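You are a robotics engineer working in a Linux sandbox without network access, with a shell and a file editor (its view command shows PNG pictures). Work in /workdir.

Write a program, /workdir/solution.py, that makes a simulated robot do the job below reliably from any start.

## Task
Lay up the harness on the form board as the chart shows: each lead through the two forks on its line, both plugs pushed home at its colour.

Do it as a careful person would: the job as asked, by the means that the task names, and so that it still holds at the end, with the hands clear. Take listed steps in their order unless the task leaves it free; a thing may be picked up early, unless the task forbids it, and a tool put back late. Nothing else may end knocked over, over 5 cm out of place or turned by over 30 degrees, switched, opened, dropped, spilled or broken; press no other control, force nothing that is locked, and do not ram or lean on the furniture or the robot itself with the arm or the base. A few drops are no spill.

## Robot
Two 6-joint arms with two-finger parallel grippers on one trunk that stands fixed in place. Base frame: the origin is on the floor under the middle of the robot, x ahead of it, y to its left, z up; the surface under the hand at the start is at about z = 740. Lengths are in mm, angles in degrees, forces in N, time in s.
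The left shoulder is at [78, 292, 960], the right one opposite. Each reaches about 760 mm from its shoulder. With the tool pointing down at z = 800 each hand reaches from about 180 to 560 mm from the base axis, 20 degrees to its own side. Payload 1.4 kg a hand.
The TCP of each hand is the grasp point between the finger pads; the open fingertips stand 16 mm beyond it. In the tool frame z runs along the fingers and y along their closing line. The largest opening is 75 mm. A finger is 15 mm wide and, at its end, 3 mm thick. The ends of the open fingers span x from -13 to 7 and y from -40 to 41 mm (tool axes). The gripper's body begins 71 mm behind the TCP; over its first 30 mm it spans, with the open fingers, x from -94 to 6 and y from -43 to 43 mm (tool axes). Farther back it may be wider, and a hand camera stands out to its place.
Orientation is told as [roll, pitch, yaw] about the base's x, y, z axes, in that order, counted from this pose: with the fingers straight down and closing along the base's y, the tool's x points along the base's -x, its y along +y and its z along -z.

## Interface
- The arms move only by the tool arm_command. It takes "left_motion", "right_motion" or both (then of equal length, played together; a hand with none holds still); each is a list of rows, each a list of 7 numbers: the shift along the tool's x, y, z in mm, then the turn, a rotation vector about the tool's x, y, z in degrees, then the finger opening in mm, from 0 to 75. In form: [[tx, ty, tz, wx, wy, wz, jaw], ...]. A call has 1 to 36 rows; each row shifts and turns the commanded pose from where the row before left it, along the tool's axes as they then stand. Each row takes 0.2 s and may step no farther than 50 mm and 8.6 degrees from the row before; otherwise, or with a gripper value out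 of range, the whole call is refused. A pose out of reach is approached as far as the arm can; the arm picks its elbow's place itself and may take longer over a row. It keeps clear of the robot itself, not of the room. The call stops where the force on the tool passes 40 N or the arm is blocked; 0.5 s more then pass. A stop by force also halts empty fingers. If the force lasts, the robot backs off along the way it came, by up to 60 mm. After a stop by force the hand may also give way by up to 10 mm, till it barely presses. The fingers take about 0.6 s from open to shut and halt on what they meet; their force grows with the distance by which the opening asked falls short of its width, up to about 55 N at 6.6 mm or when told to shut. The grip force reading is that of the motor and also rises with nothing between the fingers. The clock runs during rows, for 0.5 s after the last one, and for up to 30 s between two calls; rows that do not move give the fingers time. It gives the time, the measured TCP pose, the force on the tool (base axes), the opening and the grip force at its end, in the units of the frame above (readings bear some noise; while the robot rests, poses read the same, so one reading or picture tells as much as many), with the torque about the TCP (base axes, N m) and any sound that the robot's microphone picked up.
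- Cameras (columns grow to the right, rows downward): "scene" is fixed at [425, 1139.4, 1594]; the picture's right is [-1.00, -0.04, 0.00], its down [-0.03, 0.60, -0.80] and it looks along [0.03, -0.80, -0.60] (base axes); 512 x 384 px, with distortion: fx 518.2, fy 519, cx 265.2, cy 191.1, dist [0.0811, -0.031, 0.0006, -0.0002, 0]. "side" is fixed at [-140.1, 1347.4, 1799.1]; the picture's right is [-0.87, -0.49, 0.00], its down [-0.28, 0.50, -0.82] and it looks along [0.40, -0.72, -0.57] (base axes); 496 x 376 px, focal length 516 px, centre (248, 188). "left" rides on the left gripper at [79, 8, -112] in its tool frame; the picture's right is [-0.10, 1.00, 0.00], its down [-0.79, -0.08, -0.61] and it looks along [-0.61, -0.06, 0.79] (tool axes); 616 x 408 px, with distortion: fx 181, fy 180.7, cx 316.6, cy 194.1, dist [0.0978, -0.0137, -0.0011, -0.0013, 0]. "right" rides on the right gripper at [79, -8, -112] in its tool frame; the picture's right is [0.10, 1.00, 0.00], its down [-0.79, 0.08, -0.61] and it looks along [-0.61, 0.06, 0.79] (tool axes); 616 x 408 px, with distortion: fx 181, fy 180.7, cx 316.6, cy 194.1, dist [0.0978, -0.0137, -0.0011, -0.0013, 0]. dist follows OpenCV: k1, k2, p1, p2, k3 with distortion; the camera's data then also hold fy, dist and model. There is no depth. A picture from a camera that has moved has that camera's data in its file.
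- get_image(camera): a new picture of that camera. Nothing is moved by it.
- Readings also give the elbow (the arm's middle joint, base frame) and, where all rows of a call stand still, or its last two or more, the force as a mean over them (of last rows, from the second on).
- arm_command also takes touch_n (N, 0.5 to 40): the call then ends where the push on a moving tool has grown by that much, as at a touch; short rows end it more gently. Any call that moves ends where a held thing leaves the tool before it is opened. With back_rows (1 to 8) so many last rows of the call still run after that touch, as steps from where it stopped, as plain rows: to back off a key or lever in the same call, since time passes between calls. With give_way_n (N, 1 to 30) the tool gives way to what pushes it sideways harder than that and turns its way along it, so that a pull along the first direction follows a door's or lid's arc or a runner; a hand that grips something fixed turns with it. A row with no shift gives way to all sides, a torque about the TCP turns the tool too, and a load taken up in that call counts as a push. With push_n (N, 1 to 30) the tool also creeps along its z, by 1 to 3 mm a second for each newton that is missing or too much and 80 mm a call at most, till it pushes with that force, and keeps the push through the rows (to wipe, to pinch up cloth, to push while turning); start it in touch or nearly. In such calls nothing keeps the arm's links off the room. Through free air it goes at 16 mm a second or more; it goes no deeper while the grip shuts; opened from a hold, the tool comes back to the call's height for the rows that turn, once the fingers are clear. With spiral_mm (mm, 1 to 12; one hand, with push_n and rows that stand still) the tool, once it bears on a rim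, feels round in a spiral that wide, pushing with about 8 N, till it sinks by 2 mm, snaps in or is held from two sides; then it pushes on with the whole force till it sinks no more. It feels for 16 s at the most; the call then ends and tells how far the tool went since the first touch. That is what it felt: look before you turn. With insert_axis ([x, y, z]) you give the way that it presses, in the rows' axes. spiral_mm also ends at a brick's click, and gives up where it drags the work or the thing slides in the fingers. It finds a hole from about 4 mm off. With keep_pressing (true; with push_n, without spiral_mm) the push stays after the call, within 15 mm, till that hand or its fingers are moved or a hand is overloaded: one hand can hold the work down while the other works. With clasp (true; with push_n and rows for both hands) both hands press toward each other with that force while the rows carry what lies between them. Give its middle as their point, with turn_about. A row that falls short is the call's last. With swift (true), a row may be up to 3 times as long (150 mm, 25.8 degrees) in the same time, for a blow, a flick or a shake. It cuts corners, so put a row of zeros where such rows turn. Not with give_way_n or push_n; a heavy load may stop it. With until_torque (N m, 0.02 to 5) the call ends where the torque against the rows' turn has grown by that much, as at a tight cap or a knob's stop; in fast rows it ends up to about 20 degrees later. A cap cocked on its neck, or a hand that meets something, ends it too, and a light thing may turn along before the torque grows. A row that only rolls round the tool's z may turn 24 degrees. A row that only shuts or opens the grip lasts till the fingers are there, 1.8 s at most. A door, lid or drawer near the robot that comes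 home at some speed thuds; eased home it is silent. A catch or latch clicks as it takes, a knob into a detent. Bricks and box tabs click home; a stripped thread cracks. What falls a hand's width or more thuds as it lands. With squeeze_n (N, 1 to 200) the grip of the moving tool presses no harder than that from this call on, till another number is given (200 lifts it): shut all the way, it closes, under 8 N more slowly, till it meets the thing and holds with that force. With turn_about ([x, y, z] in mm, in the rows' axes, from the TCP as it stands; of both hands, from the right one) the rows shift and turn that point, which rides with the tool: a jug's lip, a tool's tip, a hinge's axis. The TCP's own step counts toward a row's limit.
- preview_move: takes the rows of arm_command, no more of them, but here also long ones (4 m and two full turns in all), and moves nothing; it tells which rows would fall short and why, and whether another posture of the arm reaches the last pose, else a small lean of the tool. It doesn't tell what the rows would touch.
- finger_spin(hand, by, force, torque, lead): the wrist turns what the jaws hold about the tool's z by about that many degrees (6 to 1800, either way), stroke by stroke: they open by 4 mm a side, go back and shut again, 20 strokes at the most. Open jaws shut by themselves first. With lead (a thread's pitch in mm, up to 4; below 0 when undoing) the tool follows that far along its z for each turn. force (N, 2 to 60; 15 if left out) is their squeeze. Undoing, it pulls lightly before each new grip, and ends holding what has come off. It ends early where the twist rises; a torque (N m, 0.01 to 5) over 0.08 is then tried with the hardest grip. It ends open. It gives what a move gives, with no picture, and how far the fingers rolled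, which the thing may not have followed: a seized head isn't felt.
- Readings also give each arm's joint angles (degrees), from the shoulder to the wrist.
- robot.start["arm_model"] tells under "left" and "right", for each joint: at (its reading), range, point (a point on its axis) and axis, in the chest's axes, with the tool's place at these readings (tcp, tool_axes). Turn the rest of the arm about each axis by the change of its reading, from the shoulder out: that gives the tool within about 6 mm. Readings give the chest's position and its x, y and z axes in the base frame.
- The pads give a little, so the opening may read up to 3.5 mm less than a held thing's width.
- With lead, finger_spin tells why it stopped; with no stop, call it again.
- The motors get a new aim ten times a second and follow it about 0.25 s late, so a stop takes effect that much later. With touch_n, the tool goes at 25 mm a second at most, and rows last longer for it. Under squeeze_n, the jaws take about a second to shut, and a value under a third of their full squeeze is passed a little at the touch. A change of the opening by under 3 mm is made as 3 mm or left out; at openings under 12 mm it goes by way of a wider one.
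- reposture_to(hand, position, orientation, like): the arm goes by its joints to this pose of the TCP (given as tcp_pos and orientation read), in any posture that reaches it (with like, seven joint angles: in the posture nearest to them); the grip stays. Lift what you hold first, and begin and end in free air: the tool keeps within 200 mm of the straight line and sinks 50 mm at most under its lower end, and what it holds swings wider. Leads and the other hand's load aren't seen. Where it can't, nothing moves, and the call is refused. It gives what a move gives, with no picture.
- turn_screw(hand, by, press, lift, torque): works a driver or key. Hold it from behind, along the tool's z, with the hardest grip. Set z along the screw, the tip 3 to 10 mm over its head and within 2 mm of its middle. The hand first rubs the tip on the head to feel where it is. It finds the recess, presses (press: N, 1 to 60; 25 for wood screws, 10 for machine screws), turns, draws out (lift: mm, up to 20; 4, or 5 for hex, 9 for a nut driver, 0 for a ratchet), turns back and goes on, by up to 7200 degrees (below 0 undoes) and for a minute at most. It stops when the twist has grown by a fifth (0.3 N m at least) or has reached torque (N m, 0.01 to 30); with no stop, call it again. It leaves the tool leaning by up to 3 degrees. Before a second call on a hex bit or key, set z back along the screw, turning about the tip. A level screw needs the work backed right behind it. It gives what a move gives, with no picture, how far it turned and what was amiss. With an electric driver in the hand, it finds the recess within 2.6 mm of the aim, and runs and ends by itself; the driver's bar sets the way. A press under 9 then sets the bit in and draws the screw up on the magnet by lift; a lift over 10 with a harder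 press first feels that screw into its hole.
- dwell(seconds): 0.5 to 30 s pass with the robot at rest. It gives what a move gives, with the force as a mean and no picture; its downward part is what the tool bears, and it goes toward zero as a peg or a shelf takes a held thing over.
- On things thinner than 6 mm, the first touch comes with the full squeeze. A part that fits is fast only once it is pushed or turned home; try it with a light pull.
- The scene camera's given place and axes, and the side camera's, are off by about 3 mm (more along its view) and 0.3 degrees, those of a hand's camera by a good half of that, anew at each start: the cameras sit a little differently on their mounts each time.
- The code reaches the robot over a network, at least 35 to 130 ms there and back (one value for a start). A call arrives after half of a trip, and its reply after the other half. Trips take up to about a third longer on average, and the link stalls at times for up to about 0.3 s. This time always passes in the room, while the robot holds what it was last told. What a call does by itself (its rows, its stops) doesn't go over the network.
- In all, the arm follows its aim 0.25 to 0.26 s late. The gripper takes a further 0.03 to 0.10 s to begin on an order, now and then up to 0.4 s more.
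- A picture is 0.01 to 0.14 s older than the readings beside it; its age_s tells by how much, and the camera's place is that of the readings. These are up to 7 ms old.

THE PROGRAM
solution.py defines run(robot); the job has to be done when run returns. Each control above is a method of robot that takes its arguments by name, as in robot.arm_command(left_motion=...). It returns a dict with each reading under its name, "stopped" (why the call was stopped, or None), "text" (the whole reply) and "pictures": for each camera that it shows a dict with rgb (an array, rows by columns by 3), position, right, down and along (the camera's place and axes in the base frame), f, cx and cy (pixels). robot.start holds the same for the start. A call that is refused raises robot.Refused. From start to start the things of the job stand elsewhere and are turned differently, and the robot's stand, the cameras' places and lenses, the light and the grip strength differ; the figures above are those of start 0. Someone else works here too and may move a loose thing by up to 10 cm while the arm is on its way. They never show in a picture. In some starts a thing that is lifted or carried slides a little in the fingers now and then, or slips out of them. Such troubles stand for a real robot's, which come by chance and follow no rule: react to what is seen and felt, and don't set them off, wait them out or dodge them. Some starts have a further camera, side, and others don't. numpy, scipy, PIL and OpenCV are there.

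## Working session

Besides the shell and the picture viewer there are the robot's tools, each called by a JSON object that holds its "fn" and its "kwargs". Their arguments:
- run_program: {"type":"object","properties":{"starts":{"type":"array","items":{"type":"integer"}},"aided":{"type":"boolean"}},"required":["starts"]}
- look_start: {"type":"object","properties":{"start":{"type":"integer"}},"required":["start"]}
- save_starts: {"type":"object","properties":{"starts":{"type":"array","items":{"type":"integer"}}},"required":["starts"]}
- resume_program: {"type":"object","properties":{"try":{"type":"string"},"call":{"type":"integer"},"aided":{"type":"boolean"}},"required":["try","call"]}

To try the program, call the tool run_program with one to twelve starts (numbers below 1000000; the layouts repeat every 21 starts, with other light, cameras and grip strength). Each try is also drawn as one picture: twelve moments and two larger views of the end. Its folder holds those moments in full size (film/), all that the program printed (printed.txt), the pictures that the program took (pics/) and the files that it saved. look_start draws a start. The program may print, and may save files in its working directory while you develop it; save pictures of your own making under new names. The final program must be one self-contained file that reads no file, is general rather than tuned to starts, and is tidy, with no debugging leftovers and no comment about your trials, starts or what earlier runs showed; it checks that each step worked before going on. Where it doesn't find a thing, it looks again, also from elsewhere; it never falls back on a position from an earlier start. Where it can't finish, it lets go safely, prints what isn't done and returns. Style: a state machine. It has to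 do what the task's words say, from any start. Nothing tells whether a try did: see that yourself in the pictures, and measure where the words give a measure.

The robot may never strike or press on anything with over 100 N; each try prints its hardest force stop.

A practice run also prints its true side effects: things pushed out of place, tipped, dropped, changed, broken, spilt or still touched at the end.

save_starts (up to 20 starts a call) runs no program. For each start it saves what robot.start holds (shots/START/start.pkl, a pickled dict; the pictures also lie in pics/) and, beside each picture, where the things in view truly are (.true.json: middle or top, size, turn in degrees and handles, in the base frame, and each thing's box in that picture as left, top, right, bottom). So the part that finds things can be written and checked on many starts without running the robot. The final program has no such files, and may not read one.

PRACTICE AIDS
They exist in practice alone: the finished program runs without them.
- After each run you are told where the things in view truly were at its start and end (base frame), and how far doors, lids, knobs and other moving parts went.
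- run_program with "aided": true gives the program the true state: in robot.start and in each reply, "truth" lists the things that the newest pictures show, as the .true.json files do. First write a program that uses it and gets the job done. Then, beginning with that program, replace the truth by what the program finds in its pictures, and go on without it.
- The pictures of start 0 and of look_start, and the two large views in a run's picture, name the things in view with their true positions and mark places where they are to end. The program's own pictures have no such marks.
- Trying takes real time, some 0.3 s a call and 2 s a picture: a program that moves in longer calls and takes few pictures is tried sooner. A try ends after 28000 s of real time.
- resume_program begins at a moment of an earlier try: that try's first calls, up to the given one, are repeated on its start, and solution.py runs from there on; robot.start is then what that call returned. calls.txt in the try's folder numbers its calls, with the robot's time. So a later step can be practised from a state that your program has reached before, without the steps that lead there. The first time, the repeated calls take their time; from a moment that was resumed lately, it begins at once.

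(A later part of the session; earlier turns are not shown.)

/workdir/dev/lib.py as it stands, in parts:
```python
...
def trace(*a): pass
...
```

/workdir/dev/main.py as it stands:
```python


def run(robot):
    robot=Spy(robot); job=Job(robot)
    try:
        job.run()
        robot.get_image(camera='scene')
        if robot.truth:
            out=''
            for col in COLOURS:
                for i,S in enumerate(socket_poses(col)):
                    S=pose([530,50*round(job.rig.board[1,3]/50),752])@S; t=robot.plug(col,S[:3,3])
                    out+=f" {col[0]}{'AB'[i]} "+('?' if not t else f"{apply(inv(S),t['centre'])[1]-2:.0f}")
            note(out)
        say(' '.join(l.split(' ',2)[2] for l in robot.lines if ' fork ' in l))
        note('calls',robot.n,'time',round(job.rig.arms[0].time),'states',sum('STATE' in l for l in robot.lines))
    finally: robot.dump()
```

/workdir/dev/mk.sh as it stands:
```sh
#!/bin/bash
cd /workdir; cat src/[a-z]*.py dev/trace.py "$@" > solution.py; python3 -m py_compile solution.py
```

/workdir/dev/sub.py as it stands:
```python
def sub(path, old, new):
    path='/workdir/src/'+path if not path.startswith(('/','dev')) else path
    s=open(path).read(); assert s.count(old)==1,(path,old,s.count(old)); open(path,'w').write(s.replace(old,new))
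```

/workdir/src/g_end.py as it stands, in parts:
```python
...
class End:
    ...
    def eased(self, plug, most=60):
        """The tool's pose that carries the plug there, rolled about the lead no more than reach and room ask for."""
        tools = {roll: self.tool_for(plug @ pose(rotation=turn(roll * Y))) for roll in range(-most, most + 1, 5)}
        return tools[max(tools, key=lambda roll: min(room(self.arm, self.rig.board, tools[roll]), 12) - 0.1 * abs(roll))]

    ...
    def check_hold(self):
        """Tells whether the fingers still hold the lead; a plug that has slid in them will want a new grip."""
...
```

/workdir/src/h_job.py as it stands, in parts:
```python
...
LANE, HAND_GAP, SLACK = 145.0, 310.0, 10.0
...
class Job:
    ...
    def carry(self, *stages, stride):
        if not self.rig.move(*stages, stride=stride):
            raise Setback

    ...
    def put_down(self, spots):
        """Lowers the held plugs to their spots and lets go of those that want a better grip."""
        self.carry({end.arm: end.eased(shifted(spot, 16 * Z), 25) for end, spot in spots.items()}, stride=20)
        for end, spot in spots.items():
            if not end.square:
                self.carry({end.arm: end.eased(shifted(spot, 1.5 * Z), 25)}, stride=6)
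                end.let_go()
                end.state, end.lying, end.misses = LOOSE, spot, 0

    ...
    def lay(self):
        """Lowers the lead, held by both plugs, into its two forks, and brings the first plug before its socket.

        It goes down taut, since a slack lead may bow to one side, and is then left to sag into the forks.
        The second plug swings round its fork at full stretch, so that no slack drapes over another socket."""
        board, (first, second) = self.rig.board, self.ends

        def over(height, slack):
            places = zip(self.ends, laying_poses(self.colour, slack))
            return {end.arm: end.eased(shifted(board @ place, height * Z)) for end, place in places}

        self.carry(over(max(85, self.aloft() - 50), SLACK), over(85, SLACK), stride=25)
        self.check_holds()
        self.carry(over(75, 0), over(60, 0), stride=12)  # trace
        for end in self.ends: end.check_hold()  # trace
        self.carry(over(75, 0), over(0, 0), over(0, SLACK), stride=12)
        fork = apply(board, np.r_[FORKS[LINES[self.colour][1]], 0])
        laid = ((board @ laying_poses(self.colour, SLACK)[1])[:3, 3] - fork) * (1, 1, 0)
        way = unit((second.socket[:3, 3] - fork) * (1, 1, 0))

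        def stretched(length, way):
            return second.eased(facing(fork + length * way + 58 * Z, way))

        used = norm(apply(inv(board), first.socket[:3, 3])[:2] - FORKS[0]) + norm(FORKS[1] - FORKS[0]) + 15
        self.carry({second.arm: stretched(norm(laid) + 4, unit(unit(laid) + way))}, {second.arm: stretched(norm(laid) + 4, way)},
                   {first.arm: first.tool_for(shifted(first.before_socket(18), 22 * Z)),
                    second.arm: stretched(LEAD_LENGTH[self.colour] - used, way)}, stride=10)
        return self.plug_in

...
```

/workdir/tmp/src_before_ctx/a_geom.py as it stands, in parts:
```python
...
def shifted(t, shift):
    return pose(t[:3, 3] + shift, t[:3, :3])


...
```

```bash
cd /workdir; S(){ grep -v ' ~ ' runs/$1/trace.txt | awk -v a=$2 -v b=$3 '{n=($1=="#")?$2:$1} n>=a && n<=b' | cut -c1-200; }; S 048_start39 357 445 | sed 's/([0-9]*, [0-9]*) //'
```

```text
357 STATE  pick blue
357 plan bB True 0/0
359 sight bB 0.89  err [0.5 0.  1.7] y-0 p0 0.3
360 low bB [ 1.5 -1.4 -3.7]
364 shut bB 0.86 boot [3.6 0.6 6.7] [-0.5  1.1 -0.1] w 7.0 err [ 0.6 -0.1  0.4] y1 p1 [1.3 1.9 6.9]
364 STATE  lift blue
367 hold bA 1.00 boot [ 2.4 -0.4  7. ] [ 1.8 -0.8  1.4] w 7.0 err [-0.4  0.  -0.7] y0 p-1
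368 hold bB 0.81 boot [3.  0.6 6.7] [-0.5 -0.7  0. ] w 7.0 err [ 0.8  0.6 -0.2] y0 p-1
368 STATE  lay blue
370 hold bA 0.98 boot [ 2.9 -0.4  7. ] [1.9 0.7 1.6] w 7.0 err [0.6 0.5 1. ] y0 p1
371 hold bB 0.76 boot [5.2 0.4 6.8] [0.2 0.4 0.2] w 6.2 err [-1.3  0.5 -0.3] y3 p1
373 hold bA 0.98 boot [ 2.8 -0.5  7. ] [1.9 0.4 1.7] w 7.0 err [ 0.2 -0.5  0.1] y-0 p0
374 moving  [-0.6 -0.8 -1.4]
375 hold bB 0.81 boot [5.3 0.2 6.9] [0.6 1.1 0.6] w 6.2 err [-1.1  0.2  0.4] y1 p0
378 STATE  plug_in blue
380 hold bA 0.95 boot [ 2.7 -0.4  7. ] [ 2.3 -0.1  1.2] w 7.0 err [ 0.3 -0.4 -0.1] y-1 p0
382 nose bA 0.93  err [ 0.2  0.4 -0.8] y0 p0 TRUE [-6.  -7.8 -5. ] p0 [-5.9 -7.4 -5.7] -9.9 [ -5.7 -51.4  -5.9] [ 2.6 -0.4  7. ] 7.0
384 nose bA 0.95  err [-0.3 -0.5 -0.3] y0 p-0 TRUE [ 2.  -4.8  1. ] p0 [ 1.7 -5.3  0.5] -5.5 [  1.8 -49.3   0.8] [ 2.5 -0.3  7.1] 7.0
384 sweep bA
386 nose bA 0.86  err [-0.1 -0.3 -0.9] y0 p-0 TRUE [0.6 2.2 0. ] p0 [ 0.3  1.9 -1.1] 2.1 [  1.4 -42.1  -0.8] [ 2.7 -0.2  7.1] 6.7
386 work bA
388 nose bA 0.96  err [-0.3  0.3 -0.7] y-1 p0 TRUE [-0.3  6.2  0. ] p0 [-0.3  6.5 -0.6] 6.7 [  1.6 -37.4  -0.9] [ 3.2 -0.3  7.1] 6.7
389 push bA 28 snap [-1.1 -1.   0.1]
390 nose bA 0.95  err [-0.2  0.3 -0.2] y0 p1 TRUE [-0.  12.2  0. ] p0 [-0.3 12.5  0.2] 12.5 [ -0.1 -31.5  -0.6] [ 3.4 -0.4  7.1] 6.7
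390 STATE  plug_in blue
392 hold bB 0.88 boot [5.6 0.5 6.9] [ 2.1 -0.2 -0.4] w 5.8 err [-0.5 -0.4  1.3] y1 p-0
394 nose bB 0.91  err [-0.1 -0.6  1.6] y-0 p1 TRUE [  2.  -12.2  -5.4] p-1 [  2.1 -11.6  -3.3] -9.9 [  2.  -55.6  -3.5] [5.8 0.4 7. ] 5.8
396 nose bB 0.84  err [0.4 0.  1.1] y-0 p1 TRUE [ 0.  -7.2 -0.4] p-1 [-0.2 -7.2  1.2] -7.5 [ -0.5 -51.2   0.9] [5.8 0.3 7.1] 5.8
396 sweep bB
398 nose bB 0.76  err [-0.6  0.4  0. ] y-2 p-2 TRUE [0.  1.4 0.6] p11 [ 1.3  1.  -0.1] 1.1 [ -0.1 -42.3  -7.3] [5.6 0.4 7.1] 5.6
398 work bB
400 nose bB 0.91  err [ 0.2 -1.8  2.4] y0 p5 TRUE [0.  1.8 0.3] p3 [-0.3  3.4  4.7] 2.1 [ -0.1 -40.2  -1.3] [8.1 0.4 6.8] 5.6
400 work bB
402 nose bB 0.91  err [ 0.3 -2.1  2.8] y0 p5 TRUE [0.  1.8 0.3] p3 [-0.5  3.7  4.9] 2.3 [ -0.1 -40.   -0.8] [8.5 0.4 6.7] 5.5
402 work bB
404 nose bB 0.84  err [-0.1 -1.7  2.4] y0 p3 TRUE [0.  1.8 0.3] p3 [0.  3.4 3.9] 2.3 [  0.2 -40.4  -0.6] [8.2 0.5 6.8] 5.4
404 work bB
406 nose bB 0.91  err [ 0.2 -1.8  2.2] y1 p3 TRUE [0.4 1.8 0.3] p3 [-0.1  3.4  3.8] 2.4 [ -0.3 -40.3  -0.9] [8.2 0.5 6.8] 5.2
408 nose bB 0.97  err [-0.2 -1.4  2.1] y-0 p4 TRUE [0.4 0.8 0. ] p0 [0.6 2.1 3.8] 1.1 [ -0.2 -41.8   0.8] [8.3 0.2 6.9] 5.4
410 nose bB 1.00  err [-0.2 -1.1  2.4] y1 p4 TRUE [ -1.  -15.2  -0.4] p-1 [ -1.  -14.1   3.8] -9.9 [ -0.6 -58.    1.2] [8.4 0.5 6.9] 5.4
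411 hold bB 0.98 boot [8.3 0.4 6.9] [ 8.8  5.5 -0.6] w 5.4 err [-0.2 -1.   2.2] y0 p4
413 nose bB 0.81  err [ 0.4 -1.4  2.6] y1 p4 TRUE [  6.4 -12.3  -7.7] p-4 [  5.7 -10.8  -3.6] -9.9 [  5.6 -54.8  -3.3] [8.2 0.3 6.9] 5.4
415 nose bB 0.98  err [ 0.2 -1.6  2. ] y1 p3 TRUE [ 0.4 -7.3 -2.7] p-4 [-0.  -5.6  0.6] -5.8 [ -0.4 -49.6   1.3] [8.1 0.3 7. ] 5.4
415 sweep bB
417 nose bB 0.85  err [0.1 0.4 0.5] y-2 p0 TRUE [-0.2  0.1  5.8] p14 [ 0.4 -0.3  6.4] -2.9 [  1.4 -42.9  -4.4] [7.7 0.3 7. ] 5.0
417 sweep bB
419 nose bB 0.80  err [-0.3  1.4 -1.3] y-3 p-3 TRUE [-0.6  1.   0.8] p14 [ 0.8 -0.1 -1.6] 0.7 [  1.7 -43.2 -10.1] [6.5 0.3 7.5] 4.8
419 sweep bB
421 nose bB 0.83  err [-0.6  0.5 -0. ] y-2 p-1 TRUE [-1.6  1.   0.8] p14 [-0.1  0.7  0.2] 0.6 [  1.1 -42.2  -9.4] [8.2 0.3 7. ] 4.6
421 sweep bB
423 nose bB 0.86  err [-0.1 -0.5  0.6] y-1 p1 TRUE [-1.2  1.   1.2] p15 [-0.9  1.4  2. ] 0.5 [  0.9 -41.   -9.8] [9.6 0.4 6.6] 4.6
423 work bB
425 nose bB 0.90  err [ 0.2 -1.   2.3] y0 p2 TRUE [-1.2  1.2 -0. ] p12 [-1.5  2.1  3.1] -9.9 [  0.9 -40.5  -7.5] [10.6  0.6  6.3] 4.3
427 nose bB 0.89  err [ 0.5 -1.8  1.7] y-1 p2 TRUE [ 0.8 -5.8  3.4] p13 [ 0.5 -4.2  5.9] -9.9 [  2.3 -46.7  -5.5] [10.5  0.4  6.4] 4.3
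428 hold bB 0.89 boot [10.4  0.4  6.4] [12.  21.  -2.5] w 4.3 err [ 0.5 -1.8  1.6] y-1 p2
428 STATE  take_stock blue
429 nose bA 0.95  err [-0.1  0.2 -0.1] y0 p0 TRUE [-0.  12.2  0. ] p0 [-0.1 12.4  0.1] 12.4 [ -0.1 -31.6  -0.2] [ 3.6 -0.4  7.1] 6.7
431 nose bA 1.00  err [-0.1  0.1  0.4] y1 p3 TRUE [-0.  12.2 -0.3] p-3 [-0.4 12.3  1.5] 12.0 [  0.  -31.7   1.4] [ 3.9 -0.3  7.1] 6.6
433 nose bA 1.00  err [-0.2  0.9  0.6] y1 p4 TRUE [-0.  11.1 -0.1] p-5 [-0.5 12.1  2.3] 11.8 [ -0.  -31.9   2.9] [ 4.4 -0.1  7.2] 6.4
435 nose bA 1.00  err [-0.5  0.2  0.1] y1 p3 TRUE [ 0.4 11.1 -0.1] p-5 [-0.3 11.4  1.3] 11.2 [ -0.6 -32.6   2.8] [ 4.4 -0.1  7.2] 6.2
437 nose bA 1.00  err [ 0.4 -0.5  0. ] y0 p1 TRUE [-0.2  9.1 -0.7] p-4 [ 0.1  8.7 -0.1] 8.7 [ -1.2 -35.3   2. ] [ 5.  -0.1  7.2] 5.9
   # 438 None [] pop
439 nose bA 0.89  err [-0.3 -1.1 -1.3] y-1 p-4 TRUE [  5.4 -80.9  -2.6] p-16 [  5.4 -82.6  -5.6] -9.9 [   0.4 -123.5    9.7] [ 4.2 -0.1  7.2] 5.8
440 hold bA 0.85 boot [ 4.1 -0.2  7.2] [  3.6 -12.3   2.7] w 5.8 err [-0.4 -1.4 -1.6] y-1 p-5
441 hold bB 0.92 boot [10.6  0.3  6.4] [12.5 20.8 -2. ] w 4.4 err [ 0.5 -0.9  1.5] y-1 p2
441 STATE  lift blue
443 hold bA 0.80 boot [ 4.2 -0.3  7.3] [  4.4 -13.5   2.6] w 5.8 err [ 1.5 -2.5 -2. ] y-9 p-5
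444 hold bB 0.85 boot [10.4  0.2  6.4] [12.3 20.  -1.8] w 4.4 err [-0.  -1.5 -0.6] y-7 p1
444 STATE  set_down blue
```

```bash
cd /workdir; cat > dev/holdstat.py <<'E'
import glob,re,sys,numpy as np
rows=[]
for f in sorted(glob.glob(f'/workdir/runs/{sys.argv[1]}_*/trace.txt')):
    T=open(f).read().split('\n')
    S=[k for k,l in enumerate(T) if 'STATE' in l]
    for a,b in zip(S,S[1:]):
        if 'plug_in' in T[a]:
            seg=T[a:b]; h=[l for l in seg if ' hold ' in l]
            if not h: continue
            m=re.search(r'hold (\w+).*boot \[(.*?)\] \[(.*?)\] w ([\d.]+)',h[0]); x=np.array(m.group(2).split(),float)
            rows.append((float(m.group(4)),x[0],f[14:25],T[a].split()[0],m.group(1),len(h),int(T[b].split()[0])-int(T[a].split()[0]),T[b].split()[2],x[2]))
rows.sort()
for r in rows[:26]: print(r)
print(len(rows), 'multi',[r for r in rows[26:] if r[5]>1 or r[7]=='take_stock'])
E
python3 dev/holdstat.py '04[4678]'
```

```text
(5.1, np.float64(4.4), '046_start60', '351', 'bB', 2, 45, 'release', np.float64(6.9))
(5.8, np.float64(5.6), '048_start39', '390', 'bB', 3, 38, 'take_stock', np.float64(6.9))
(5.9, np.float64(4.5), '044_start23', '75', 'rB', 1, 19, 'release', np.float64(13.2))
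(5.9, np.float64(5.6), '046_start47', '313', 'yB', 2, 34, 'release', np.float64(6.0))
(6.0, np.float64(3.7), '046_start37', '86', 'rB', 1, 13, 'release', np.float64(11.7))
(6.0, np.float64(4.9), '044_start22', '92', 'rB', 1, 16, 'release', np.float64(12.3))
(6.0, np.float64(5.0), '047_start28', '517', 'bA', 2, 40, 'plug_in', np.float64(9.2))
(6.0, np.float64(6.5), '047_start39', '70', 'rB', 1, 16, 'release', np.float64(8.4))
(6.2, np.float64(3.6), '047_start28', '417', 'bA', 1, 16, 'plug_in', np.float64(5.7))
(6.2, np.float64(4.2), '044_start21', '366', 'yA', 1, 13, 'plug_in', np.float64(10.1))
(6.2, np.float64(4.2), '047_start57', '386', 'yB', 1, 15, 'release', np.float64(7.4))
(6.2, np.float64(4.7), '047_start28', '433', 'bB', 1, 17, 'release', np.float64(8.8))
(6.2, np.float64(4.9), '046_start60', '1007', 'yA', 1, 15, 'plug_in', np.float64(8.9))
(6.2, np.float64(5.0), '047_start60', '386', 'yB', 1, 23, 'release', np.float64(6.8))
(6.2, np.float64(5.3), '046_start60', '1104', 'yA', 3, 82, 'take_stock', np.float64(9.2))
(6.2, np.float64(5.3), '046_start60', '913', 'yA', 1, 15, 'plug_in', np.float64(8.4))
(6.3, np.float64(4.2), '044_start24', '241', 'yA', 1, 13, 'plug_in', np.float64(11.6))
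(6.3, np.float64(4.6), '047_start47', '274', 'yB', 1, 15, 'release', np.float64(7.0))
(6.4, np.float64(2.6), '044_start30', '243', 'bA', 1, 12, 'plug_in', np.float64(8.4))
(6.4, np.float64(2.9), '044_start30', '142', 'gA', 1, 18, 'plug_in', np.float64(8.5))
(6.4, np.float64(3.0), '044_start39', '174', 'gA', 1, 18, 'plug_in', np.float64(9.6))
(6.4, np.float64(3.0), '044_start40', '380', 'bA', 2, 37, 'plug_in', np.float64(8.1))
(6.4, np.float64(3.0), '048_start25', '143', 'gA', 1, 19, 'plug_in', np.float64(8.3))
(6.4, np.float64(3.2), '047_start25', '142', 'gA', 1, 18, 'plug_in', np.float64(8.4))
(6.4, np.float64(3.5), '046_start25', '366', 'yB', 1, 14, 'release', np.float64(6.9))
(6.4, np.float64(3.7), '048_start25', '289', 'yB', 1, 15, 'release', np.float64(7.3))
278 multi [(6.5, np.float64(2.8), '044_start22', '161', 'gA', 2, 33, 'plug_in', np.float64(8.5)), (6.5, np.float64(3.4), '047_start47', '393', 'bB', 2, 32, 'release', np.float64(7.8)), (6.5, np.float64(3.8), '047_start47', '148', 'gB', 2, 36, 'release', np.float64(7.3)), (6.7, np.float64(2.8), '047_start25', '404', 'bB', 2, 34, 'release', np.float64(8.6)), (6.7, np.float64(2.8), '048_start25', '402', 'bB', 2, 34, 'release', np.float64(8.2)), (6.7, np.float64(3.4), '047_start26', '53', 'rA', 2, 43, 'plug_in', np.float64(9.4)), (6.7, np.float64(4.4), '044_start22', '424', 'yB', 2, 33, 'release', np.float64(3.9)), (6.7, np.float64(4.6), '046_start32', '73', 'rB', 3, 100, 'take_stock', np.float64(8.8)), (6.8, np.float64(2.2), '047_start36', '267', 'bB', 2, 40, 'release', np.float64(7.7)), (6.8, np.float64(2.5), '046_start60', '635', 'yA', 3, 63, 'take_stock', np.float64(11.9)), (6.8, np.float64(3.1), '044_start29', '250', 'bB', 2, 28, 'release', np.float64(11.5)), (6.8, np.float64(3.6), '044_start21', '379', 'yB', 2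, 34, 'release', np.float64(6.4)), (6.8, np.float64(3.7), '044_start33', '270', 'bB', 2, 26, 'release', np.float64(9.4)), (6.9, np.float64(1.2), '046_start25', '140', 'gA', 2, 37, 'plug_in', np.float64(9.0)), (6.9, np.float64(2.5), '046_start37', '269', 'bB', 2, 36, 'release', np.float64(7.4)), (6.9, np.float64(4.0), '046_start25', '478', 'bB', 2, 32, 'release', np.float64(7.2)), (7.0, np.float64(1.7), '044_start22', '52', 'rA', 2, 40, 'plug_in', np.float64(8.4)), (7.0, np.float64(1.7), '046_start37', '54', 'rA', 2, 32, 'plug_in', np.float64(8.3)), (7.0, np.float64(1.9), '046_start60', '302', 'bA', 2, 49, 'plug_in', np.float64(7.6)), (7.0, np.float64(2.5), '047_start32', '52', 'rA', 2, 31, 'plug_in', np.float64(8.1)), (7.0, np.float64(2.6), '047_start57', '250', 'bB', 2, 39, 'release', np.float64(8.2)), (7.0, np.float64(3.2), '047_start39', '352', 'yB', 2, 40, 'release', np.float64(6.7)), (7.0, np.float64(3.6), '046_start28', '299', 'yB', 2, 35, 'release', np.float64(6.2))]
```

```bash
cd /workdir; python3 - <<'E'
exec(open('/workdir/dev/sub.py').read())
sub('h_job.py','''        self.carry(over(75, 0), over(60, 0), stride=12)  # trace
        for end in self.ends: end.check_hold()  # trace
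        self.carry(over(75, 0), over(0, 0), over(0, SLACK), stride=12)
''','''        self.carry(over(75, -2), over(0, -2), over(0, SLACK), stride=12)
''')
sub('h_job.py','''            if not end.square:
                self.carry({end.arm: end.eased(shifted(spot, 1.5 * Z), 25)}, stride=6)
''','''            if not end.square:
                end.check_hold()
                self.carry({end.arm: end.eased(shifted(spot, 3 * Z), 25)}, stride=6)
''')
E
ls -lt dev/e*.py | head -12; for r in 042_start11 042_start14 043_start11 043_start14 045_start11 045_start14; do echo == $r; head -c 1500 runs/$r/printed.txt; done
```

```text
-rw-r--r-- 1 agent agent 1541 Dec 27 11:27 dev/e33.py
-rw-r--r-- 1 agent agent 1849 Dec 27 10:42 dev/e32.py
-rw-r--r-- 1 agent agent 3027 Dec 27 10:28 dev/e31.py
-rw-r--r-- 1 agent agent 1203 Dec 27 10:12 dev/e30.py
-rw-r--r-- 1 agent agent 3237 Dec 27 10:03 dev/e29.py
-rw-r--r-- 1 agent agent 3159 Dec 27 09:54 dev/e28.py
-rw-r--r-- 1 agent agent 2779 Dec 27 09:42 dev/e27.py
-rw-r--r-- 1 agent agent 1272 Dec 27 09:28 dev/e26.py
-rw-r--r-- 1 agent agent  710 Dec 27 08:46 dev/e25.py
-rw-r--r-- 1 agent agent  393 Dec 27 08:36 dev/e24.py
-rw-r--r-- 1 agent agent 1187 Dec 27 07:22 dev/e23.py
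-rw-r--r-- 1 agent agent 1196 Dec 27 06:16 dev/e22.py
== 042_start11
corner [740.9 132.6 743. ] f [-0.2  1.  -0. ] w 5.6
25 held [([854.0, -58.0, 830.0], -78.0, 0)] [[785.0, 245.0, 748.0], [729.0, -361.0, 747.0]]
ell 102.93480708746094 need 106.71969633440892
28 round False [([828.0, 38.0, 830.0], -78.0, 0)] [[659.0, 291.0, 810.0], [727.0, -253.0, 747.0]]
31 drag 142 True room 25 [([786.0, 30.0, 830.0], -67.0, 0)] [[551.0, 227.0, 783.0], [730.0, -265.0, 747.0]]
33 drag 62 True room 17 [([673.0, -22.0, 849.0], -65.0, 62)] [[506.0, 199.0, 783.0], [734.0, -279.0, 747.0]]
corner [519.9 138.3 740. ] [-0.4  0.9 -0. ]
35 back True [([681.0, -3.0, 805.0], -31.0, 111)] [[494.0, 242.0, 764.0], [720.0, -222.0, 747.0]]
corner [464.4  44.3 740. ] [-0.9  0.5 -0. ]
MARK 36
block [464.1  74.8 766. ] (array([ 0.1,  0.1, -1. ]), np.float64(6.284013738806744))
39 before block [([681.0, -3.0, 805.0], -31.0, 111)] [[494.0, 243.0, 764.0], [720.0, -222.0, 747.0]]
43 block False [448.4   3.  839.5] [([681.0, -3.0, 805.0], -31.0, 111)] [[494.0, 243.0, 764.0], [720.0, -222.0, 747.0]]
47 117 False F[-0.4 -1.3  2.5] [-2.3 -0.4 -0.2] w5.3 lag [0. 0. 0.] [([681.0, -3.0, 805.0], -31.0, 111)] [[494.0, 244.0, 764.0], [720.0, -222.0, 747.0]]
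real 178
== 042_start14
corner [ 768.9 -110.3  743. ] f [-0.3 -1.   0. ] w 6.5
37 held [([895.0, 72.0, 830.0], -106.0, 0)] [[788.0, 338.0, 747.0], [780.0, -251.0, 748.0]]
ell 122.0894403826482 need 118.64802131198235
40 round False [([880.0, 50.0, 830.0], -107.0, 0)] [[787.0, 319.0, 747.0], [661.0, -226.0, 765.0]]
43 drag 113 True room -2 [([842.0, 48.0, 830.0], -117.0, 0)] [[788.0, 319.0, 747.0], [643.0, -162.0, 775.0]]
46 drag 44 False room -3 [([813.0, 40.0, 830.0], -122.0, 0)] [[788.0, 320.0, 747.0], [592.0, -160.0, 764.0]]
corner [ 641.5 -100.5  740. ] [-0.5 -0.8  0. ]
50 back False [([813.0, 38.0, 830.0], -122.0, 0)] [[792.0, 322.0, 750.0], [600.0, -139.0, 765.0]]
corner [ 641.5 -102.5  740. ] [-0.5 -0.8  0. ]
MARK 51
block [ 655.1 -129.8  766. ] (array([ 0.7, -0.5, -0.6]), np.float64(0.542914056847235))
54 before block [([813.0, 38.0, 830.0], -122.0, 0)] [[805.0, 320.0, 750.0], [600.0, -140.0, 765.0]]
59 block False [554.7 116.2 869. ] [([813.0, 38.0, 830.0], -122.0, 0)] [[805.0, 320.0, 750.0], [600.0, -140.0, 765.0]]
63 134 True F[ 3.9 10.6  5.8] [-0.2  0.5 -0.1] w1.7 lag [-18.7 -64.8 -42.3] [([813.0, 37.0, 830.0], -121.0, 0)] [[805.0, 319.0, 750.0], [607.0, -155.0, 772.0]]
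real 215
== 043_start11
MARK 35 w 5.6 7.0
ell 102.27758688026259 L 401.8106295225606
37 far True [([854.0, -58.0, 830.0], -78.0, 0)] [[784.0, 246.0, 748.0], [466.0, -103.0, 864.0]]
tip 0 [754.9  66.8 762. ] [ 0.8 -0.3 -0.5]
39 near True [751.7  74.4 754.3] [([874.0, -96.0, 830.0], -79.0, 0)] [[752.0, 106.0, 755.0], [466.0, -102.0, 864.0]]
42 -10 True w5.6 7.0 lag [ 1.4 -7.2 -0.1] [-10.8  -2.1   3.1] [([871.0, -98.0, 830.0], -79.0, 0)] [[752.0, 105.0, 756.0], [446.0, -106.0, 867.0]]
45 10 True w5.6 7.0 lag [ 2.  -5.2 -0.5] [-14.   -4.    2.3] [([841.0, -115.0, 830.0], -87.0, 0)] [[751.0, 103.0, 756.0], [430.0, -113.0, 867.0]]
48 30 True w5.6 7.0 lag [ 2.2 -3.  -0.6] [-15.   -4.7   1.1] [([802.0, -132.0, 830.0], -98.0, 0)] [[751.0, 100.0, 756.0], [412.0, -120.0, 868.0]]
51 50 True w5.6 7.0 lag [ 2.8 -0.8 -0.7] [-20.   -9.8  -0.2] [([765.0, -146.0, 830.0], -107.0, 0)] [[750.0, 95.0, 756.0], [397.0, -125.0, 869.0]]
54 70 True w5.6 7.0 lag [ 4.3  5.4 -0.2] [-25.4 -13.3  -1.5] [([759.0, -159.0, 830.0], -106.0, 1)] [[748.0, 88.0, 755.0], [383.0, -129.0, 871.0]]
57 90 True w5.6 7.0 lag [ 6.6 11.9  0. ] [-32.2 -17.3  -3.8] [([752.0, -178.0, 830.0], -106.0, 1)] [[746.0, 80.0, 755.0], [372.0, -135.0, 873.0]]
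60 110 True w5.6 7.0 lag [4.9 7.3 0.1] [-10.8  -5.9   0.6] [([727.0, -189.0, 830.0], -96.0, 0)] [[748.0, 85.0, 755.0], [329.0, -155.0, 868.0]]
63 130 True w5.6 7.0 lag [4.7 7.3 0. ] [-23.2 -14.4  -5.1] [([727.0, -189.0, 830.0], -96.0, 0)] [[748.0, 85.0, 755.0], [324.0, -154.0, 874.0]]
66 160 True w5.6 7.0 == 043_start14
no pick
real 58
== 045_start11
MARK 34 w 7.0
35 start [854.0, -58.0, 830.0] -78.0 0 plug [800.0, 244.0, 748.0] rel 96.6 -81.0 w 7.0
37 taut [855.0, -49.0, 830.0] -79.0 0 plug [790.0, 257.0, 748.0] rel 102.8 -65.6 w 7.0
40 slack [855.0, -49.0, 830.0] -79.0 0 plug [800.0, 243.0, 750.0] rel 87.1 -72.7 w 7.0
None
42 jerked [856.0, 9.0, 830.0] -83.0 0 plug [772.0, 323.0, 749.0] rel 111.9 -25.9 w 7.0
44 taut [856.0, 9.0, 830.0] -83.0 0 plug [771.0, 323.0, 748.0] rel 112.0 -24.9 w 7.0
46 slack [856.0, 9.0, 830.0] -83.0 0 plug [790.0, 280.0, 749.0] rel 67.0 -38.5 w 7.0
stopped in row 3 (left hand): the force on the tool passed its limit at 40 N (the readings are from after the stop); the commanded pose is now the measured one
48 jerked [851.0, 32.0, 830.0] -85.0 0 plug [768.0, 345.0, 752.0] rel 109.0 -15.6 w 7.0
real 100
== 045_start14
MARK 34 w 6.1
35 start [895.0, 72.0, 830.0] -106.0 0 plug [786.0, -252.0, 748.0] rel 131.5 -55.5 w 6.1
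37 taut [895.0, 65.0, 830.0] -105.0 0 plug [777.0, -261.0, 748.0] rel 135.4 -41.4 w 6.1
40 slack [895.0, 66.0, 830.0] -105.0 0 plug [789.0, -254.0, 772.0] rel 126.5 -51.4 w 6.1
None
43 jerked [893.0, 12.0, 830.0] -100.0 0 plug [788.0, -319.0, 778.0] rel 134.2 -25.1 w 6.1
47 taut [893.0, 8.0, 830.0] -100.0 0 plug [764.0, -326.0, 748.0] rel 141.3 -2.0 w 6.1
49 slack [893.0, 10.0, 830.0] -100.0 0 plug [787.0, -286.0, 749.0] rel 99.9 -18.0 w 6.1
None
51 jerked [882.0, -24.0, 830.0] -100.0 0 plug [758.0, -355.0, 748.0] rel 137.5 -6.4 w 6.1
53 taut [882.0, -24.0, 830.0] -100.0 0 plug [759.0, -355.0, 748.0] rel 137.3 -7.3 w 5.9
55 slack [882.0, -24.0, 830.0] -100.0 0 plug [782.0, -315.0, 749.0] rel 93.9 -23.1 w 5.9
None
57 jerked [871.0, -57.0, 830.0] -99.0 0 plug [751.0, -385.0, 748.0] rel 132.7 -3.8 w 5.9
59 taut [871.0, -57.0, 830.0] -99.0 0 plug [752.0, -388.0, 748.0] rel 135.5 -5.2 w 5.9
real 128
```

```bash
cd /workdir; cat dev/e33.py; echo ------; cat dev/e32.py; echo -----; cat dev/e31.py | head -80
```

```text
def run(robot):
    robot=Spy(robot)
    try:
        job,rig,chart,near,far,f,n,corner=prepare(robot)
        board=rig.board; arm=near.arm
        if not grab(job,near): note('no pick'); return
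        note('MARK',robot.n,'w',arm.width)
        def measure(tag):
            rig.look(arm); c=things(robot,'chart'); p=robot.plug(job.colour,arm.tool[:3,3])
            if not c or not p: note(tag,'unseen',c,p); return None
            k,ff,nn=chart_frame(c[0],near); d=np.array(p['centre'])-k
            note(robot.n,tag,c[0]['centre'],c[0]['yaw'],c[0]['tilt'],'plug',p['centre'],'rel',round(d@ff,1),round(d@nn,1),'w',arm.width)
            return k,ff,nn
        measure('start')
        d=unit(f+0.15*n)
        rig.move({arm:shifted(arm.tool,6*Z)},{arm:shifted(arm.tool,6*Z+25*d)},stride=4,touching=True)
        measure('taut')
        for k in range(3):
            rig.move({arm:shifted(arm.tool,-55*d)},stride=8,touching=True)
            measure('slack')
            goal=arm.command_for(arm.chain.solve(shifted(arm.command,95*d))[0]); step=inv(arm.command)@goal
            rows=[[*step[:3,3].tolist(),*turn_of(step[:3,:3]).tolist(),0.0]]+[[0,0,0,0,0,0,0.0]]*2
            r=robot.arm_command(**{arm.side+'_motion':rows},swift=True); arm.take(r); arm.command=goal
            note(r['stopped'])
            measure('jerked')
            if r['stopped']: break
            rig.move({arm:shifted(arm.tool,14*d)},stride=4,touching=True)
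            measure('taut')
        robot.get_image(camera='scene')
    finally: robot.dump()
------
def run(robot):
    robot=Spy(robot)
    try:
        job,rig,chart,near,far,f,n,corner=prepare(robot)
        board=rig.board; corner[2]=740; c=80 if job.colour=='blue' else 28
        if not (grab(job,far) and grab(job,near)): note('no pick'); return
        note('MARK',robot.n,'w',near.arm.width,far.arm.width)
        boot=apply(near.plug,BOOT); ell=norm((boot-corner)[:2]); entry=corner-c*f
        L=norm((apply(far.plug,BOOT)-entry)[:2]); note('ell',ell,'L',L)
        d=unit(n-0.2*f)
        def farat(s,way=d): return reaching(far.arm,entry+np.sqrt(s*s-140**2)*way+140*Z)
        ok=rig.move({far.arm:shifted(far.arm.tool,40*Z)},{far.arm:farat(L-40,unit(-f+0.3*n))},{far.arm:farat(L-40,unit(n-f))},{far.arm:farat(L-40)},stride=20)
        status(robot,job,f'far {ok}',far.arm)
        b=min(c,ell-35)
        for out in range(0,80,5):
            tip=corner-b*f+out*n+22*Z; tool=skim(near.arm,board,tip,1)
            if apply(tool,FINGERTIP*Z)[2]<775: break
        note('tip',out,apply(tool,FINGERTIP*Z),tool[:3,2])
        ok=rig.move({near.arm:shifted(near.arm.tool,12*Z)},{near.arm:skim(near.arm,board,corner+55*f+40*n+30*Z)},{near.arm:skim(near.arm,board,corner+(out+35)*n+30*Z)},{near.arm:tool},stride=8)
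        status(robot,job,f'near {ok} {apply(near.arm.tool,FINGERTIP*Z)}',near.arm); robot.get_image(camera='scene')
        s=L-40
        for step in (30,20,20,20,20,20,20,20,30,30):
            s+=step
            ok=rig.move({far.arm:farat(s)},stride=5,touching=True)
            ch=status(robot,job,f'{s-L:.0f} {ok} w{near.arm.width} {far.arm.width} lag {(near.arm.command-near.arm.read)[:3,3]} {(far.arm.command-far.arm.read)[:3,3]}',near.arm)
            robot.get_image(camera='scene')
            if not ok or far.arm.width<2 or ch and (ch['tilt']>10 or abs(ch['yaw']-chart['yaw'])>35): break
    finally: robot.dump()
-----
def chart_frame(c,near):
    f=turn(c['yaw']*Z)@X; f=f*np.sign(f@near.arm.outward); n=np.cross(Z,f); n*=-np.sign(n[0])
    corner=np.array(c['centre'])+210*f+71*n; corner[2]=740
    return corner,f,n
def run(robot):
    robot=Spy(robot)
    try:
        job,rig,chart,near,far,f,n,corner=prepare(robot)
        board=rig.board
        if not grab(job,near): return
        note('corner',corner,'f',f,'w',near.arm.width)
        watch=reaching(far.arm,np.array([520,0,900])+230*far.arm.outward)
        rig.travel(far.arm,watch)
        c=status(robot,job,'held',far.arm); corner,f,n=chart_frame(c,near)
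        boot=apply(near.plug,BOOT); ell=norm((boot-corner)[:2])
        d=unit((far.arm.chain.base-corner)*(1,1,0)); need=norm((far.arm.chain.base-corner)[:2])-700
        note('ell',ell,'need',need)
        def at(p,z,way):
            pl=facing(np.r_[p[:2],z],way); return near.eased(pl@pose(-BOOT))
        mid=unit(unit(f+n)+0*d)
        ok=rig.move({near.arm:at(boot,765,f)},{near.arm:at(corner+0.9*ell*mid,778,mid)},{near.arm:at(corner+0.9*ell*d,790,mid)},stride=10)
        c=status(robot,job,f'round {ok}',far.arm)
        L=ell
        for k in range(4):
            corner,_,_=chart_frame(c,near); left=norm((far.arm.chain.base-corner)[:2])-700
            if left<6: break
            boot=apply(near.plug,BOOT); goal=boot+d*left*(0.8 if k else 1)
            ok=rig.move({near.arm:at(goal,795,mid)},stride=6)
            c=status(robot,job,f'drag {left:.0f} {ok} room {room(near.arm,board,near.arm.tool):.0f}',far.arm)
        corner,f2,n2=chart_frame(c,near); note('corner',corner,f2)
        pull=unit(f+f2)
        ok=rig.move({near.arm:at(corner+0.8*ell*unit(f2+n2),790,mid)},{near.arm:at(corner+0.85*ell*pull,765,pull)},stride=8)
        c=status(robot,job,f'back {ok}',far.arm); corner,f2,n2=chart_frame(c,near); note('corner',corner,f2)
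        robot.get_image(camera='scene')
        note('MARK',robot.n)
        tip=corner+16*f2-26*n2+26*Z
        far.arm.jaw=0
        tool=fingering(far.arm,board,tip); note('block',tip,tool is not None and (tool[:3,2],room(far.arm,board,tool)))
        if tool is None: tool=max((t@pose(-FINGERTIP*Z) for t in leanings(far.arm,tip)),key=lambda t:room(far.arm,board,t)); note(room(far.arm,board,tool),tool[:3,2])
        rig.move({far.arm:shifted(tool,50*n2+70*Z)},{far.arm:shifted(tool,40*n2+30*Z)},stride=20)
        status(robot,job,'before block',far.arm)
        ok=rig.move({far.arm:tool},stride=6)
        status(robot,job,f'block {ok} {apply(far.arm.tool,FINGERTIP*Z)}',far.arm); robot.get_image(camera='scene')
        s=0.85*ell
        for step in (30,20,20,20,30,30,40,40,60):
            s+=step
            ok=rig.move({near.arm:at(corner+s*pull,762,pull)},stride=5,touching=True)
            c=status(robot,job,f'{s:.0f} {ok} F{near.arm.force} {far.arm.force} w{near.arm.width} lag {(near.arm.command-near.arm.read)[:3,3]}',far.arm)
            robot.get_image(camera='scene')
            if not ok or near.arm.width<2: break
    finally: robot.dump()
```

```bash
cd /workdir; for r in 029_start11 030_start11 031_start11 031_start14 032_start11 033_start14 034_start11 034_start14 035_start11 035_start14; do echo == $r; head -c 1300 runs/$r/printed.txt | cut -c1-190; done; cat dev/pre.py | head -70; cat dev/e29.py
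```

```text
== 029_start11
real 25
== 030_start11
Not done: the red lead.
Not done: the blue lead.
 rA -10 rB -14 gA 0 gB -0 bA -399 bB -127 yA 0 yB -0
calls 1001 time 1326 states 141
real 3191
== 031_start11
['red', 'green', 'blue', 'yellow']
real 59
== 031_start14
['red', 'green', 'blue', 'yellow']
real 62
== 032_start11
== 033_start14
== 034_start11
real 21
Traceback (most recent call last):
  File "solution.py", line 1689, in run
    job,rig,chart,near,far,f=prepare(robot)
                             ~~~~~~~^^^^^^^
  File "solution.py", line 1673, in prepare
    chart=things(robot,'chart')[0]
          ~~~~~~~~~~~~~~~~~~~~~^^^
IndexError: list index out of range
== 034_start14
real 25
Traceback (most recent call last):
  File "solution.py", line 1689, in run
    job,rig,chart,near,far,f=prepare(robot)
                             ~~~~~~~^^^^^^^
  File "solution.py", line 1673, in prepare
    chart=things(robot,'chart')[0]
          ~~~~~~~~~~~~~~~~~~~~~^^^
IndexError: list index out of range
== 035_start11
corner [740.9 132.6 743. ] f [-0.2  1.  -0. ] w 5.3
25 held [([854.0, -58.0, 830.0], -78.0, 0)] [[785.0, 245.0, 748.0], [729.0, -361.0, 747.0]]
27 15 True F[-0.1 -0.5  0. ] w5.3 [([857.0, -47.0, 830.0], -79.0, 0)] [[783.0, 254.0, 749.0], [730.0, -346.0, 747.0]]
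29 30 True F[ 2.4 -2.2 -0.8] w5.0 [([858.0, -39.0, 830.0], -80.0, 0)] [[779.0, 266.0, 749.0], [730.0, -334.0, 747.0]]
31 50 True F[-0.1 -0.9 -0.2] w5.0 [([860.0, -23.0, 830.0], -82.0, 0)] [[775.0, 289.0, 749.0], [729.0, -311.0, 747.0]]
33 80 True F[ 1.8 -0.3 -1. ] w5.0 [([860.0, 2.0, 830.0], -84.0, 0)] [[769.0, 323.0, 750.0], [728.0, -278.0, 747.0]]
real 100
== 035_start14
corner [ 768.9 -110.3  743. ] f [-0.3 -1.   0. ] w 6.3
54 held [([895.0, 72.0, 830.0], -106.0, 0)] [[788.0, 337.0, 747.0], [780.0, -253.0, 748.0]]
56 15 True F[-0.3  0.7  0.5] w6.1 [([898.0, 54.0, 830.0], -103.0, 0)] [[788.0, 320.0, 747.0], [782.0, -264.0, 750.0]]
58 30 True F[ 2.6  1.8 -1. ] w6.1 [([897.0, 49.0, 830.0], -103.0, 0)] [[787.0, 315.0, 747.0], [779.0, -269.0, 750.0]]
60 50 True F[ 3.2  1.7 -0.9] w6.1 [([895.0, 31.0, 830.0], -101.0, 0)] [[784.0, 291.0, 747.0], [772.0, -292.0, 750.0]]
62 80 True F[ 2.6  0.3 -0.7] w6.3 [([889.0, 3.0, 830.0], -100.0, 0)] [[780.0, 256.0, 747.0], [761.0, -326.0, 750.0]]
real 150


def setup(robot):
    robot=Spy(robot); rig=Rig(robot)
    Bs=[find_board(View(robot.start['pictures'][c])) for c in ('scene','side') if c in robot.start['pictures']]
    rig.board=pose([530,50*round(np.mean([b[0][1,3] for b in Bs if b])/50),752])
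    T=robot.truth['things'] if isinstance(robot.truth,dict) else robot.truth
    def end(col,i):
        e=End(rig,col,i); e.lying=sorted([tplug(t) for t in T if t['name']==col+' plug'],key=lambda p:-p[1,3])[i]; return e
    return robot,rig,end
def park(rig,a): rig.travel(a,pose(np.array([400,0,930])+300*a.outward,turn(-a.outward[1]*90*Z)@DOWN))
def take(e):
    rig=e.rig
    for k in range(3):
        if e.lying is None: return False
        f=plan_grip(e.arm,rig.board,e.lying,e.stops); g=f or plan_grip(e.arm,rig.board,e.lying)
        if not g: note('no grip',e.colour,e.index); return False
        ok=e.pick(g[1],bool(f)); note(SPY.n,'pick',e.colour,e.index,bool(f),rt(g[1]),ok)
        if ok: return True


def stage(end,name,rec):
    view=end.rig.look(end.arm,loaded=True); t=SPY.plug(end.colour,end.lying[:3,3])
    rec.append((name,SPY.n,view.tool,view.counts,view.doubt,end.arm.read,end.arm.command,t,end.arm.force,end.arm.width,end.rig.board))
def pick2(self,grip,rec):
    rig, arm, planned = self.rig, self.arm, self.lying
    slant, outward = abs(grip[0, 2]), np.sign(grip[0, 2]) * X
    short, under, ahead = -9 * slant ** 2, max(0, 10 * slant - 4), 4 + 2 * slant
    press = -4 - 6 * slant - 14 * max(0, slant - 0.5)
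    def tool(forth, out, height):
        return {arm: self.lying @ pose(forth * Y + out * outward + height * Z) @ grip}
    def astray():
        return norm((arm.tool - tool(-7, short, 0)[arm])[:2, 3])
    arm.jaw = 17
    for height in (70, 20)[int(norm((arm.tool - tool(-7, short, 40)[arm])[:3, 3]) < 40):]:
        if not (rig.travel(arm, tool(-7, short, height)[arm]) and self.sight()):
            return False
        change = step_between(planned, self.lying)
        if norm(change[:3]) > 25 or abs(change[5]) > 12:
            return None
    for _ in range(2):
        if astray() > 2 and not rig.move(tool(-7, short, 15), stride=6):
            return False
    if astray() > 6 or not rig.move(tool(-7, short, 2), stride=5):
        return False
    stage(self,'low',rec)
    tip=FINGERTIP*Z; axes=self.lying[:3,:3]
    arm.jaw = 12.5
    gap=step_between(arm.tool,tool(VAR['A'],0,0)[arm])[:3]@axes
    rig.shift_joints(arm,arm.joint_step(np.r_[axes@(gap[0],0,2),0,0,0],tip),arm.joint_step(np.r_[axes@(0,gap[1],0),0,0,0],tip))
    stage(self,'forth',rec)
    rig.move(tool(ahead, 0, press), stride=3, touching=True)
    stage(self,'press',rec)
    rig.move(tool(ahead, under, press - 4 * slant), stride=2, touching=True)
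    stage(self,'under',rec)
    rig.set_jaws({arm: 0})
    ok=self.measure_grip(grip, slant)
    rec.append(('shut',SPY.n,None,None,None,arm.read,arm.command,SPY.plug(self.colour,self.lying[:3,3]),arm.force,arm.width,rig.board))
    return ok
def run(robot):
    robot=Spy(robot); recs=[]
    try:
        job=Job(robot); rig=job.rig
        job.find_the_board(); job.calibrate(); job.survey()
        for col in job.waiting[2:4]:
            job.colour=col; job.ends=job.leads[col]; job.locate()
            for end in job.ends[::-1]:
                home=end.lying
                for k in range(2):
                    VAR.update(A=6)
                    if end.lying is None: break
                    plan=plan_grip(end.arm,rig.board,end.lying)
                    if not plan or abs(plan[1][0,2])<0.55: break
                    rec=[]; ok=pick2(end,plan[1],rec); 
                    if ok is None: home=end.lying; continue
                    recs.append((col,end.index,plan[1],end.lying,ok,end.hold,rec))
                    print(col[0]+'AB'[end.index],rt(plan[1]),end.arm.width,end=' | ')
                    if ok:
                        rig.move({end.arm:end.tool_for(shifted(home,12*Z))},{end.arm:end.tool_for(shifted(home,2*Z))},stride=6); end.lying=home
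                    end.let_go()
                    if not ok: end.sight() if end.lying is not None else 0
                rig.park(end.arm)
    finally: robot.dump(); pickle.dump(recs,open('recs.pkl','wb'))head: cannot open 'runs/032_start11/printed.txt' for reading: No such file or directory
head: cannot open 'runs/033_start14/printed.txt' for reading: No such file or directory
```

```bash
cd /workdir; grep -n "over(75\|check_hold()" src/h_job.py; bash dev/mk.sh dev/main.py && echo built; cat dev/e30.py; grep -n "def prepare" -A28 dev/e3[0-3].py dev/*.py | head -60
```

```text
42:        if not all([end.check_hold() for end in self.those(HELD)]):
55:                end.check_hold()
252:        self.carry(over(75, -2), over(0, -2), over(0, SLACK), stride=12)
272:            if not (end.check_hold() and end.holds_boot()):
317:            end.check_hold()
built


def run(robot):
    robot=Spy(robot)
    try:
        job=Job(robot); rig=job.rig
        job.find_the_board(); job.calibrate(); job.survey()
        for col in job.waiting[1:4]:
            job.colour=col; job.ends=job.leads[col]; job.locate()
            for end in job.ends[::-1]:
                home=end.lying
                for k in range(3 if col in('blue','yellow') else 1):
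                    if end.lying is None: break
                    plan=plan_grip(end.arm,rig.board,end.lying,end.stops) or plan_grip(end.arm,rig.board,end.lying)
                    if not plan: break
                    end.hold=None; ok=end.pick(plan[1],False)
                    if end.hold is None: home=end.lying; print('-',end=' '); continue
                    print(col[0]+'AB'[end.index],rt(plan[1]),end.arm.width,end=' | ')
                    if ok:
                        rig.move({end.arm:end.tool_for(shifted(home,12*Z))},{end.arm:end.tool_for(shifted(home,2*Z))},stride=6); end.lying=home
                        end.let_go(); end.state=LOOSE
                        if abs(plan[1][0,2])<0.55: break
                    else: end.sight()
                rig.park(end.arm)
    finally: robot.dump()
dev/chartx.py:10:def prepare(robot):
dev/chartx.py-11-    job=Job(robot); rig=job.rig
dev/chartx.py-12-    job.find_the_board(); job.calibrate(); rig.move(next(job.lookouts()))
dev/chartx.py-13-    robot.get_image(camera='scene')
dev/chartx.py-14-    eleven=max(t['centre'][0] for t in things(robot,'blue plug'))>700
dev/chartx.py-15-    chart=dict(centre=[854,-58,830],yaw=-78) if eleven else dict(centre=[895,72,830],yaw=-106)
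dev/chartx.py-16-    job.colour='blue' if eleven else 'yellow'
dev/chartx.py-17-    job.ends=[End(rig,job.colour,i) for i in (0,1)]
dev/chartx.py-18-    near,far=job.ends if eleven else job.ends[::-1]
dev/chartx.py-19-    f=turn(chart['yaw']*Z)@X; f=f*np.sign(f@near.arm.outward); n=np.cross(Z,f); n*=-np.sign(n[0])
dev/chartx.py-20-    corner=np.array(chart['centre'])+210*f+71*n; corner[2]=743
dev/chartx.py-21-    job.locate()
dev/chartx.py-22-    return job,rig,chart,near,far,f,n,corner
dev/chartx.py-23-def grab(job,end):
dev/chartx.py-24-    for _ in range(4):
dev/chartx.py-25-        plan=plan_grip(end.arm,job.rig.board,end.lying); say('plan',plan and rt(plan[1]))
dev/chartx.py-26-        if not plan: return False
dev/chartx.py-27-        if end.pick(plan[1],False): return True
dev/chartx.py-28-        if end.lying is None: job.locate()
dev/chartx.py-29-def chart_frame(c,near):
dev/chartx.py-30-    f=turn(c['yaw']*Z)@X; f=f*np.sign(f@near.arm.outward); n=np.cross(Z,f); n*=-np.sign(n[0])
dev/chartx.py-31-    corner=np.array(c['centre'])+210*f+71*n; corner[2]=740
dev/chartx.py-32-    return corner,f,n
dev/chartx.py-33-def skim(arm,board,point,need=3):
dev/chartx.py-34-    for up in range(0,120,5):
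dev/chartx.py-35-        tool=max((t@pose(-FINGERTIP*Z) for t in leanings(arm,point+up*Z)),key=lambda t:min(room(arm,board,t),need+4))
dev/chartx.py-36-        if room(arm,board,tool)>=need: break
dev/chartx.py-37-    return tool
```

```bash
cd /workdir; python3 - <<'E'
import glob
n=0
for f in sorted(glob.glob('runs/0[34][0-9]_*/trace.txt')):
    T=open(f).read().split('\n')
    if not any('finish' in l for l in T): continue
    n+=1; st=''
    for l in T:
        if 'STATE' in l: st=l.split(None,2)[2]
        if 'left the tool' in l or 'thud' in l or 'passed its limit' in l: print(f[5:16],st,l.strip()[:95])
print(n)
E
```

```text
030_start11 set_down blue # 231 stopped in row 19 (left hand): the held thing left the tool; the commanded pose is now th
030_start11 hoist blue # 243 stopped in row 35 (right hand): the held thing left the tool; the commanded pose is now t
030_start11 lay yellow # 452 None [] thud
030_start5/ pick red # 43 stopped in row 8 (left hand): the force on the tool passed its limit at 40 N (the readings
036_start4/ pick yellow # 218 stopped in row 2 (right hand): the force on the tool passed its limit at 40 N (the readin
036_start6/ pick yellow # 386 stopped in row 2 (left hand): the force on the tool passed its limit at 40 N (the reading
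036_start8/ hoist yellow # 360 stopped in row 15 (right hand): the held thing left the tool; the commanded pose is now t
044_start26 pick blue # 342 stopped in row 11 (left hand): the force on the tool passed its limit at 40 N (the readin
044_start40 lift yellow # 208 stopped in row 9 (left hand): the held thing left the tool; the commanded pose is now the
046_start32 hoist red # 264 None [] thud
046_start34 pick yellow # 222 stopped in row 1 (right hand): the force on the tool passed its limit at 40 N (the readin
046_start34 pick blue # 330 stopped in row 10 (left hand): the force on the tool passed its limit at 40 N (the readin
046_start36 hoist yellow # 844 stopped in row 7 (right hand): the held thing left the tool; the commanded pose is now th
046_start47 pick yellow # 269 stopped in row 1 (left hand): the force on the tool passed its limit at 40 N (the reading
046_start60 pick yellow # 596 stopped in row 2 (right hand): the force on the tool passed its limit at 40 N (the readin
046_start60 plug_in yellow # 660 stopped in row 6 (left hand): the force on the tool passed its limit at 40 N (the reading
047_start25 lift yellow # 215 stopped in row 5 (right hand): the held thing left the tool; the commanded pose is now th
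047_start39 locate blue # 244 None [] thud
048_start39 lift blue # 336 stopped in row 9 (right hand): the held thing left the tool; the commanded pose is now th
048_start39 set_down yellow # 578 stopped in row 1 (right hand): the force on the tool passed its limit at 40 N (the readin
48
```

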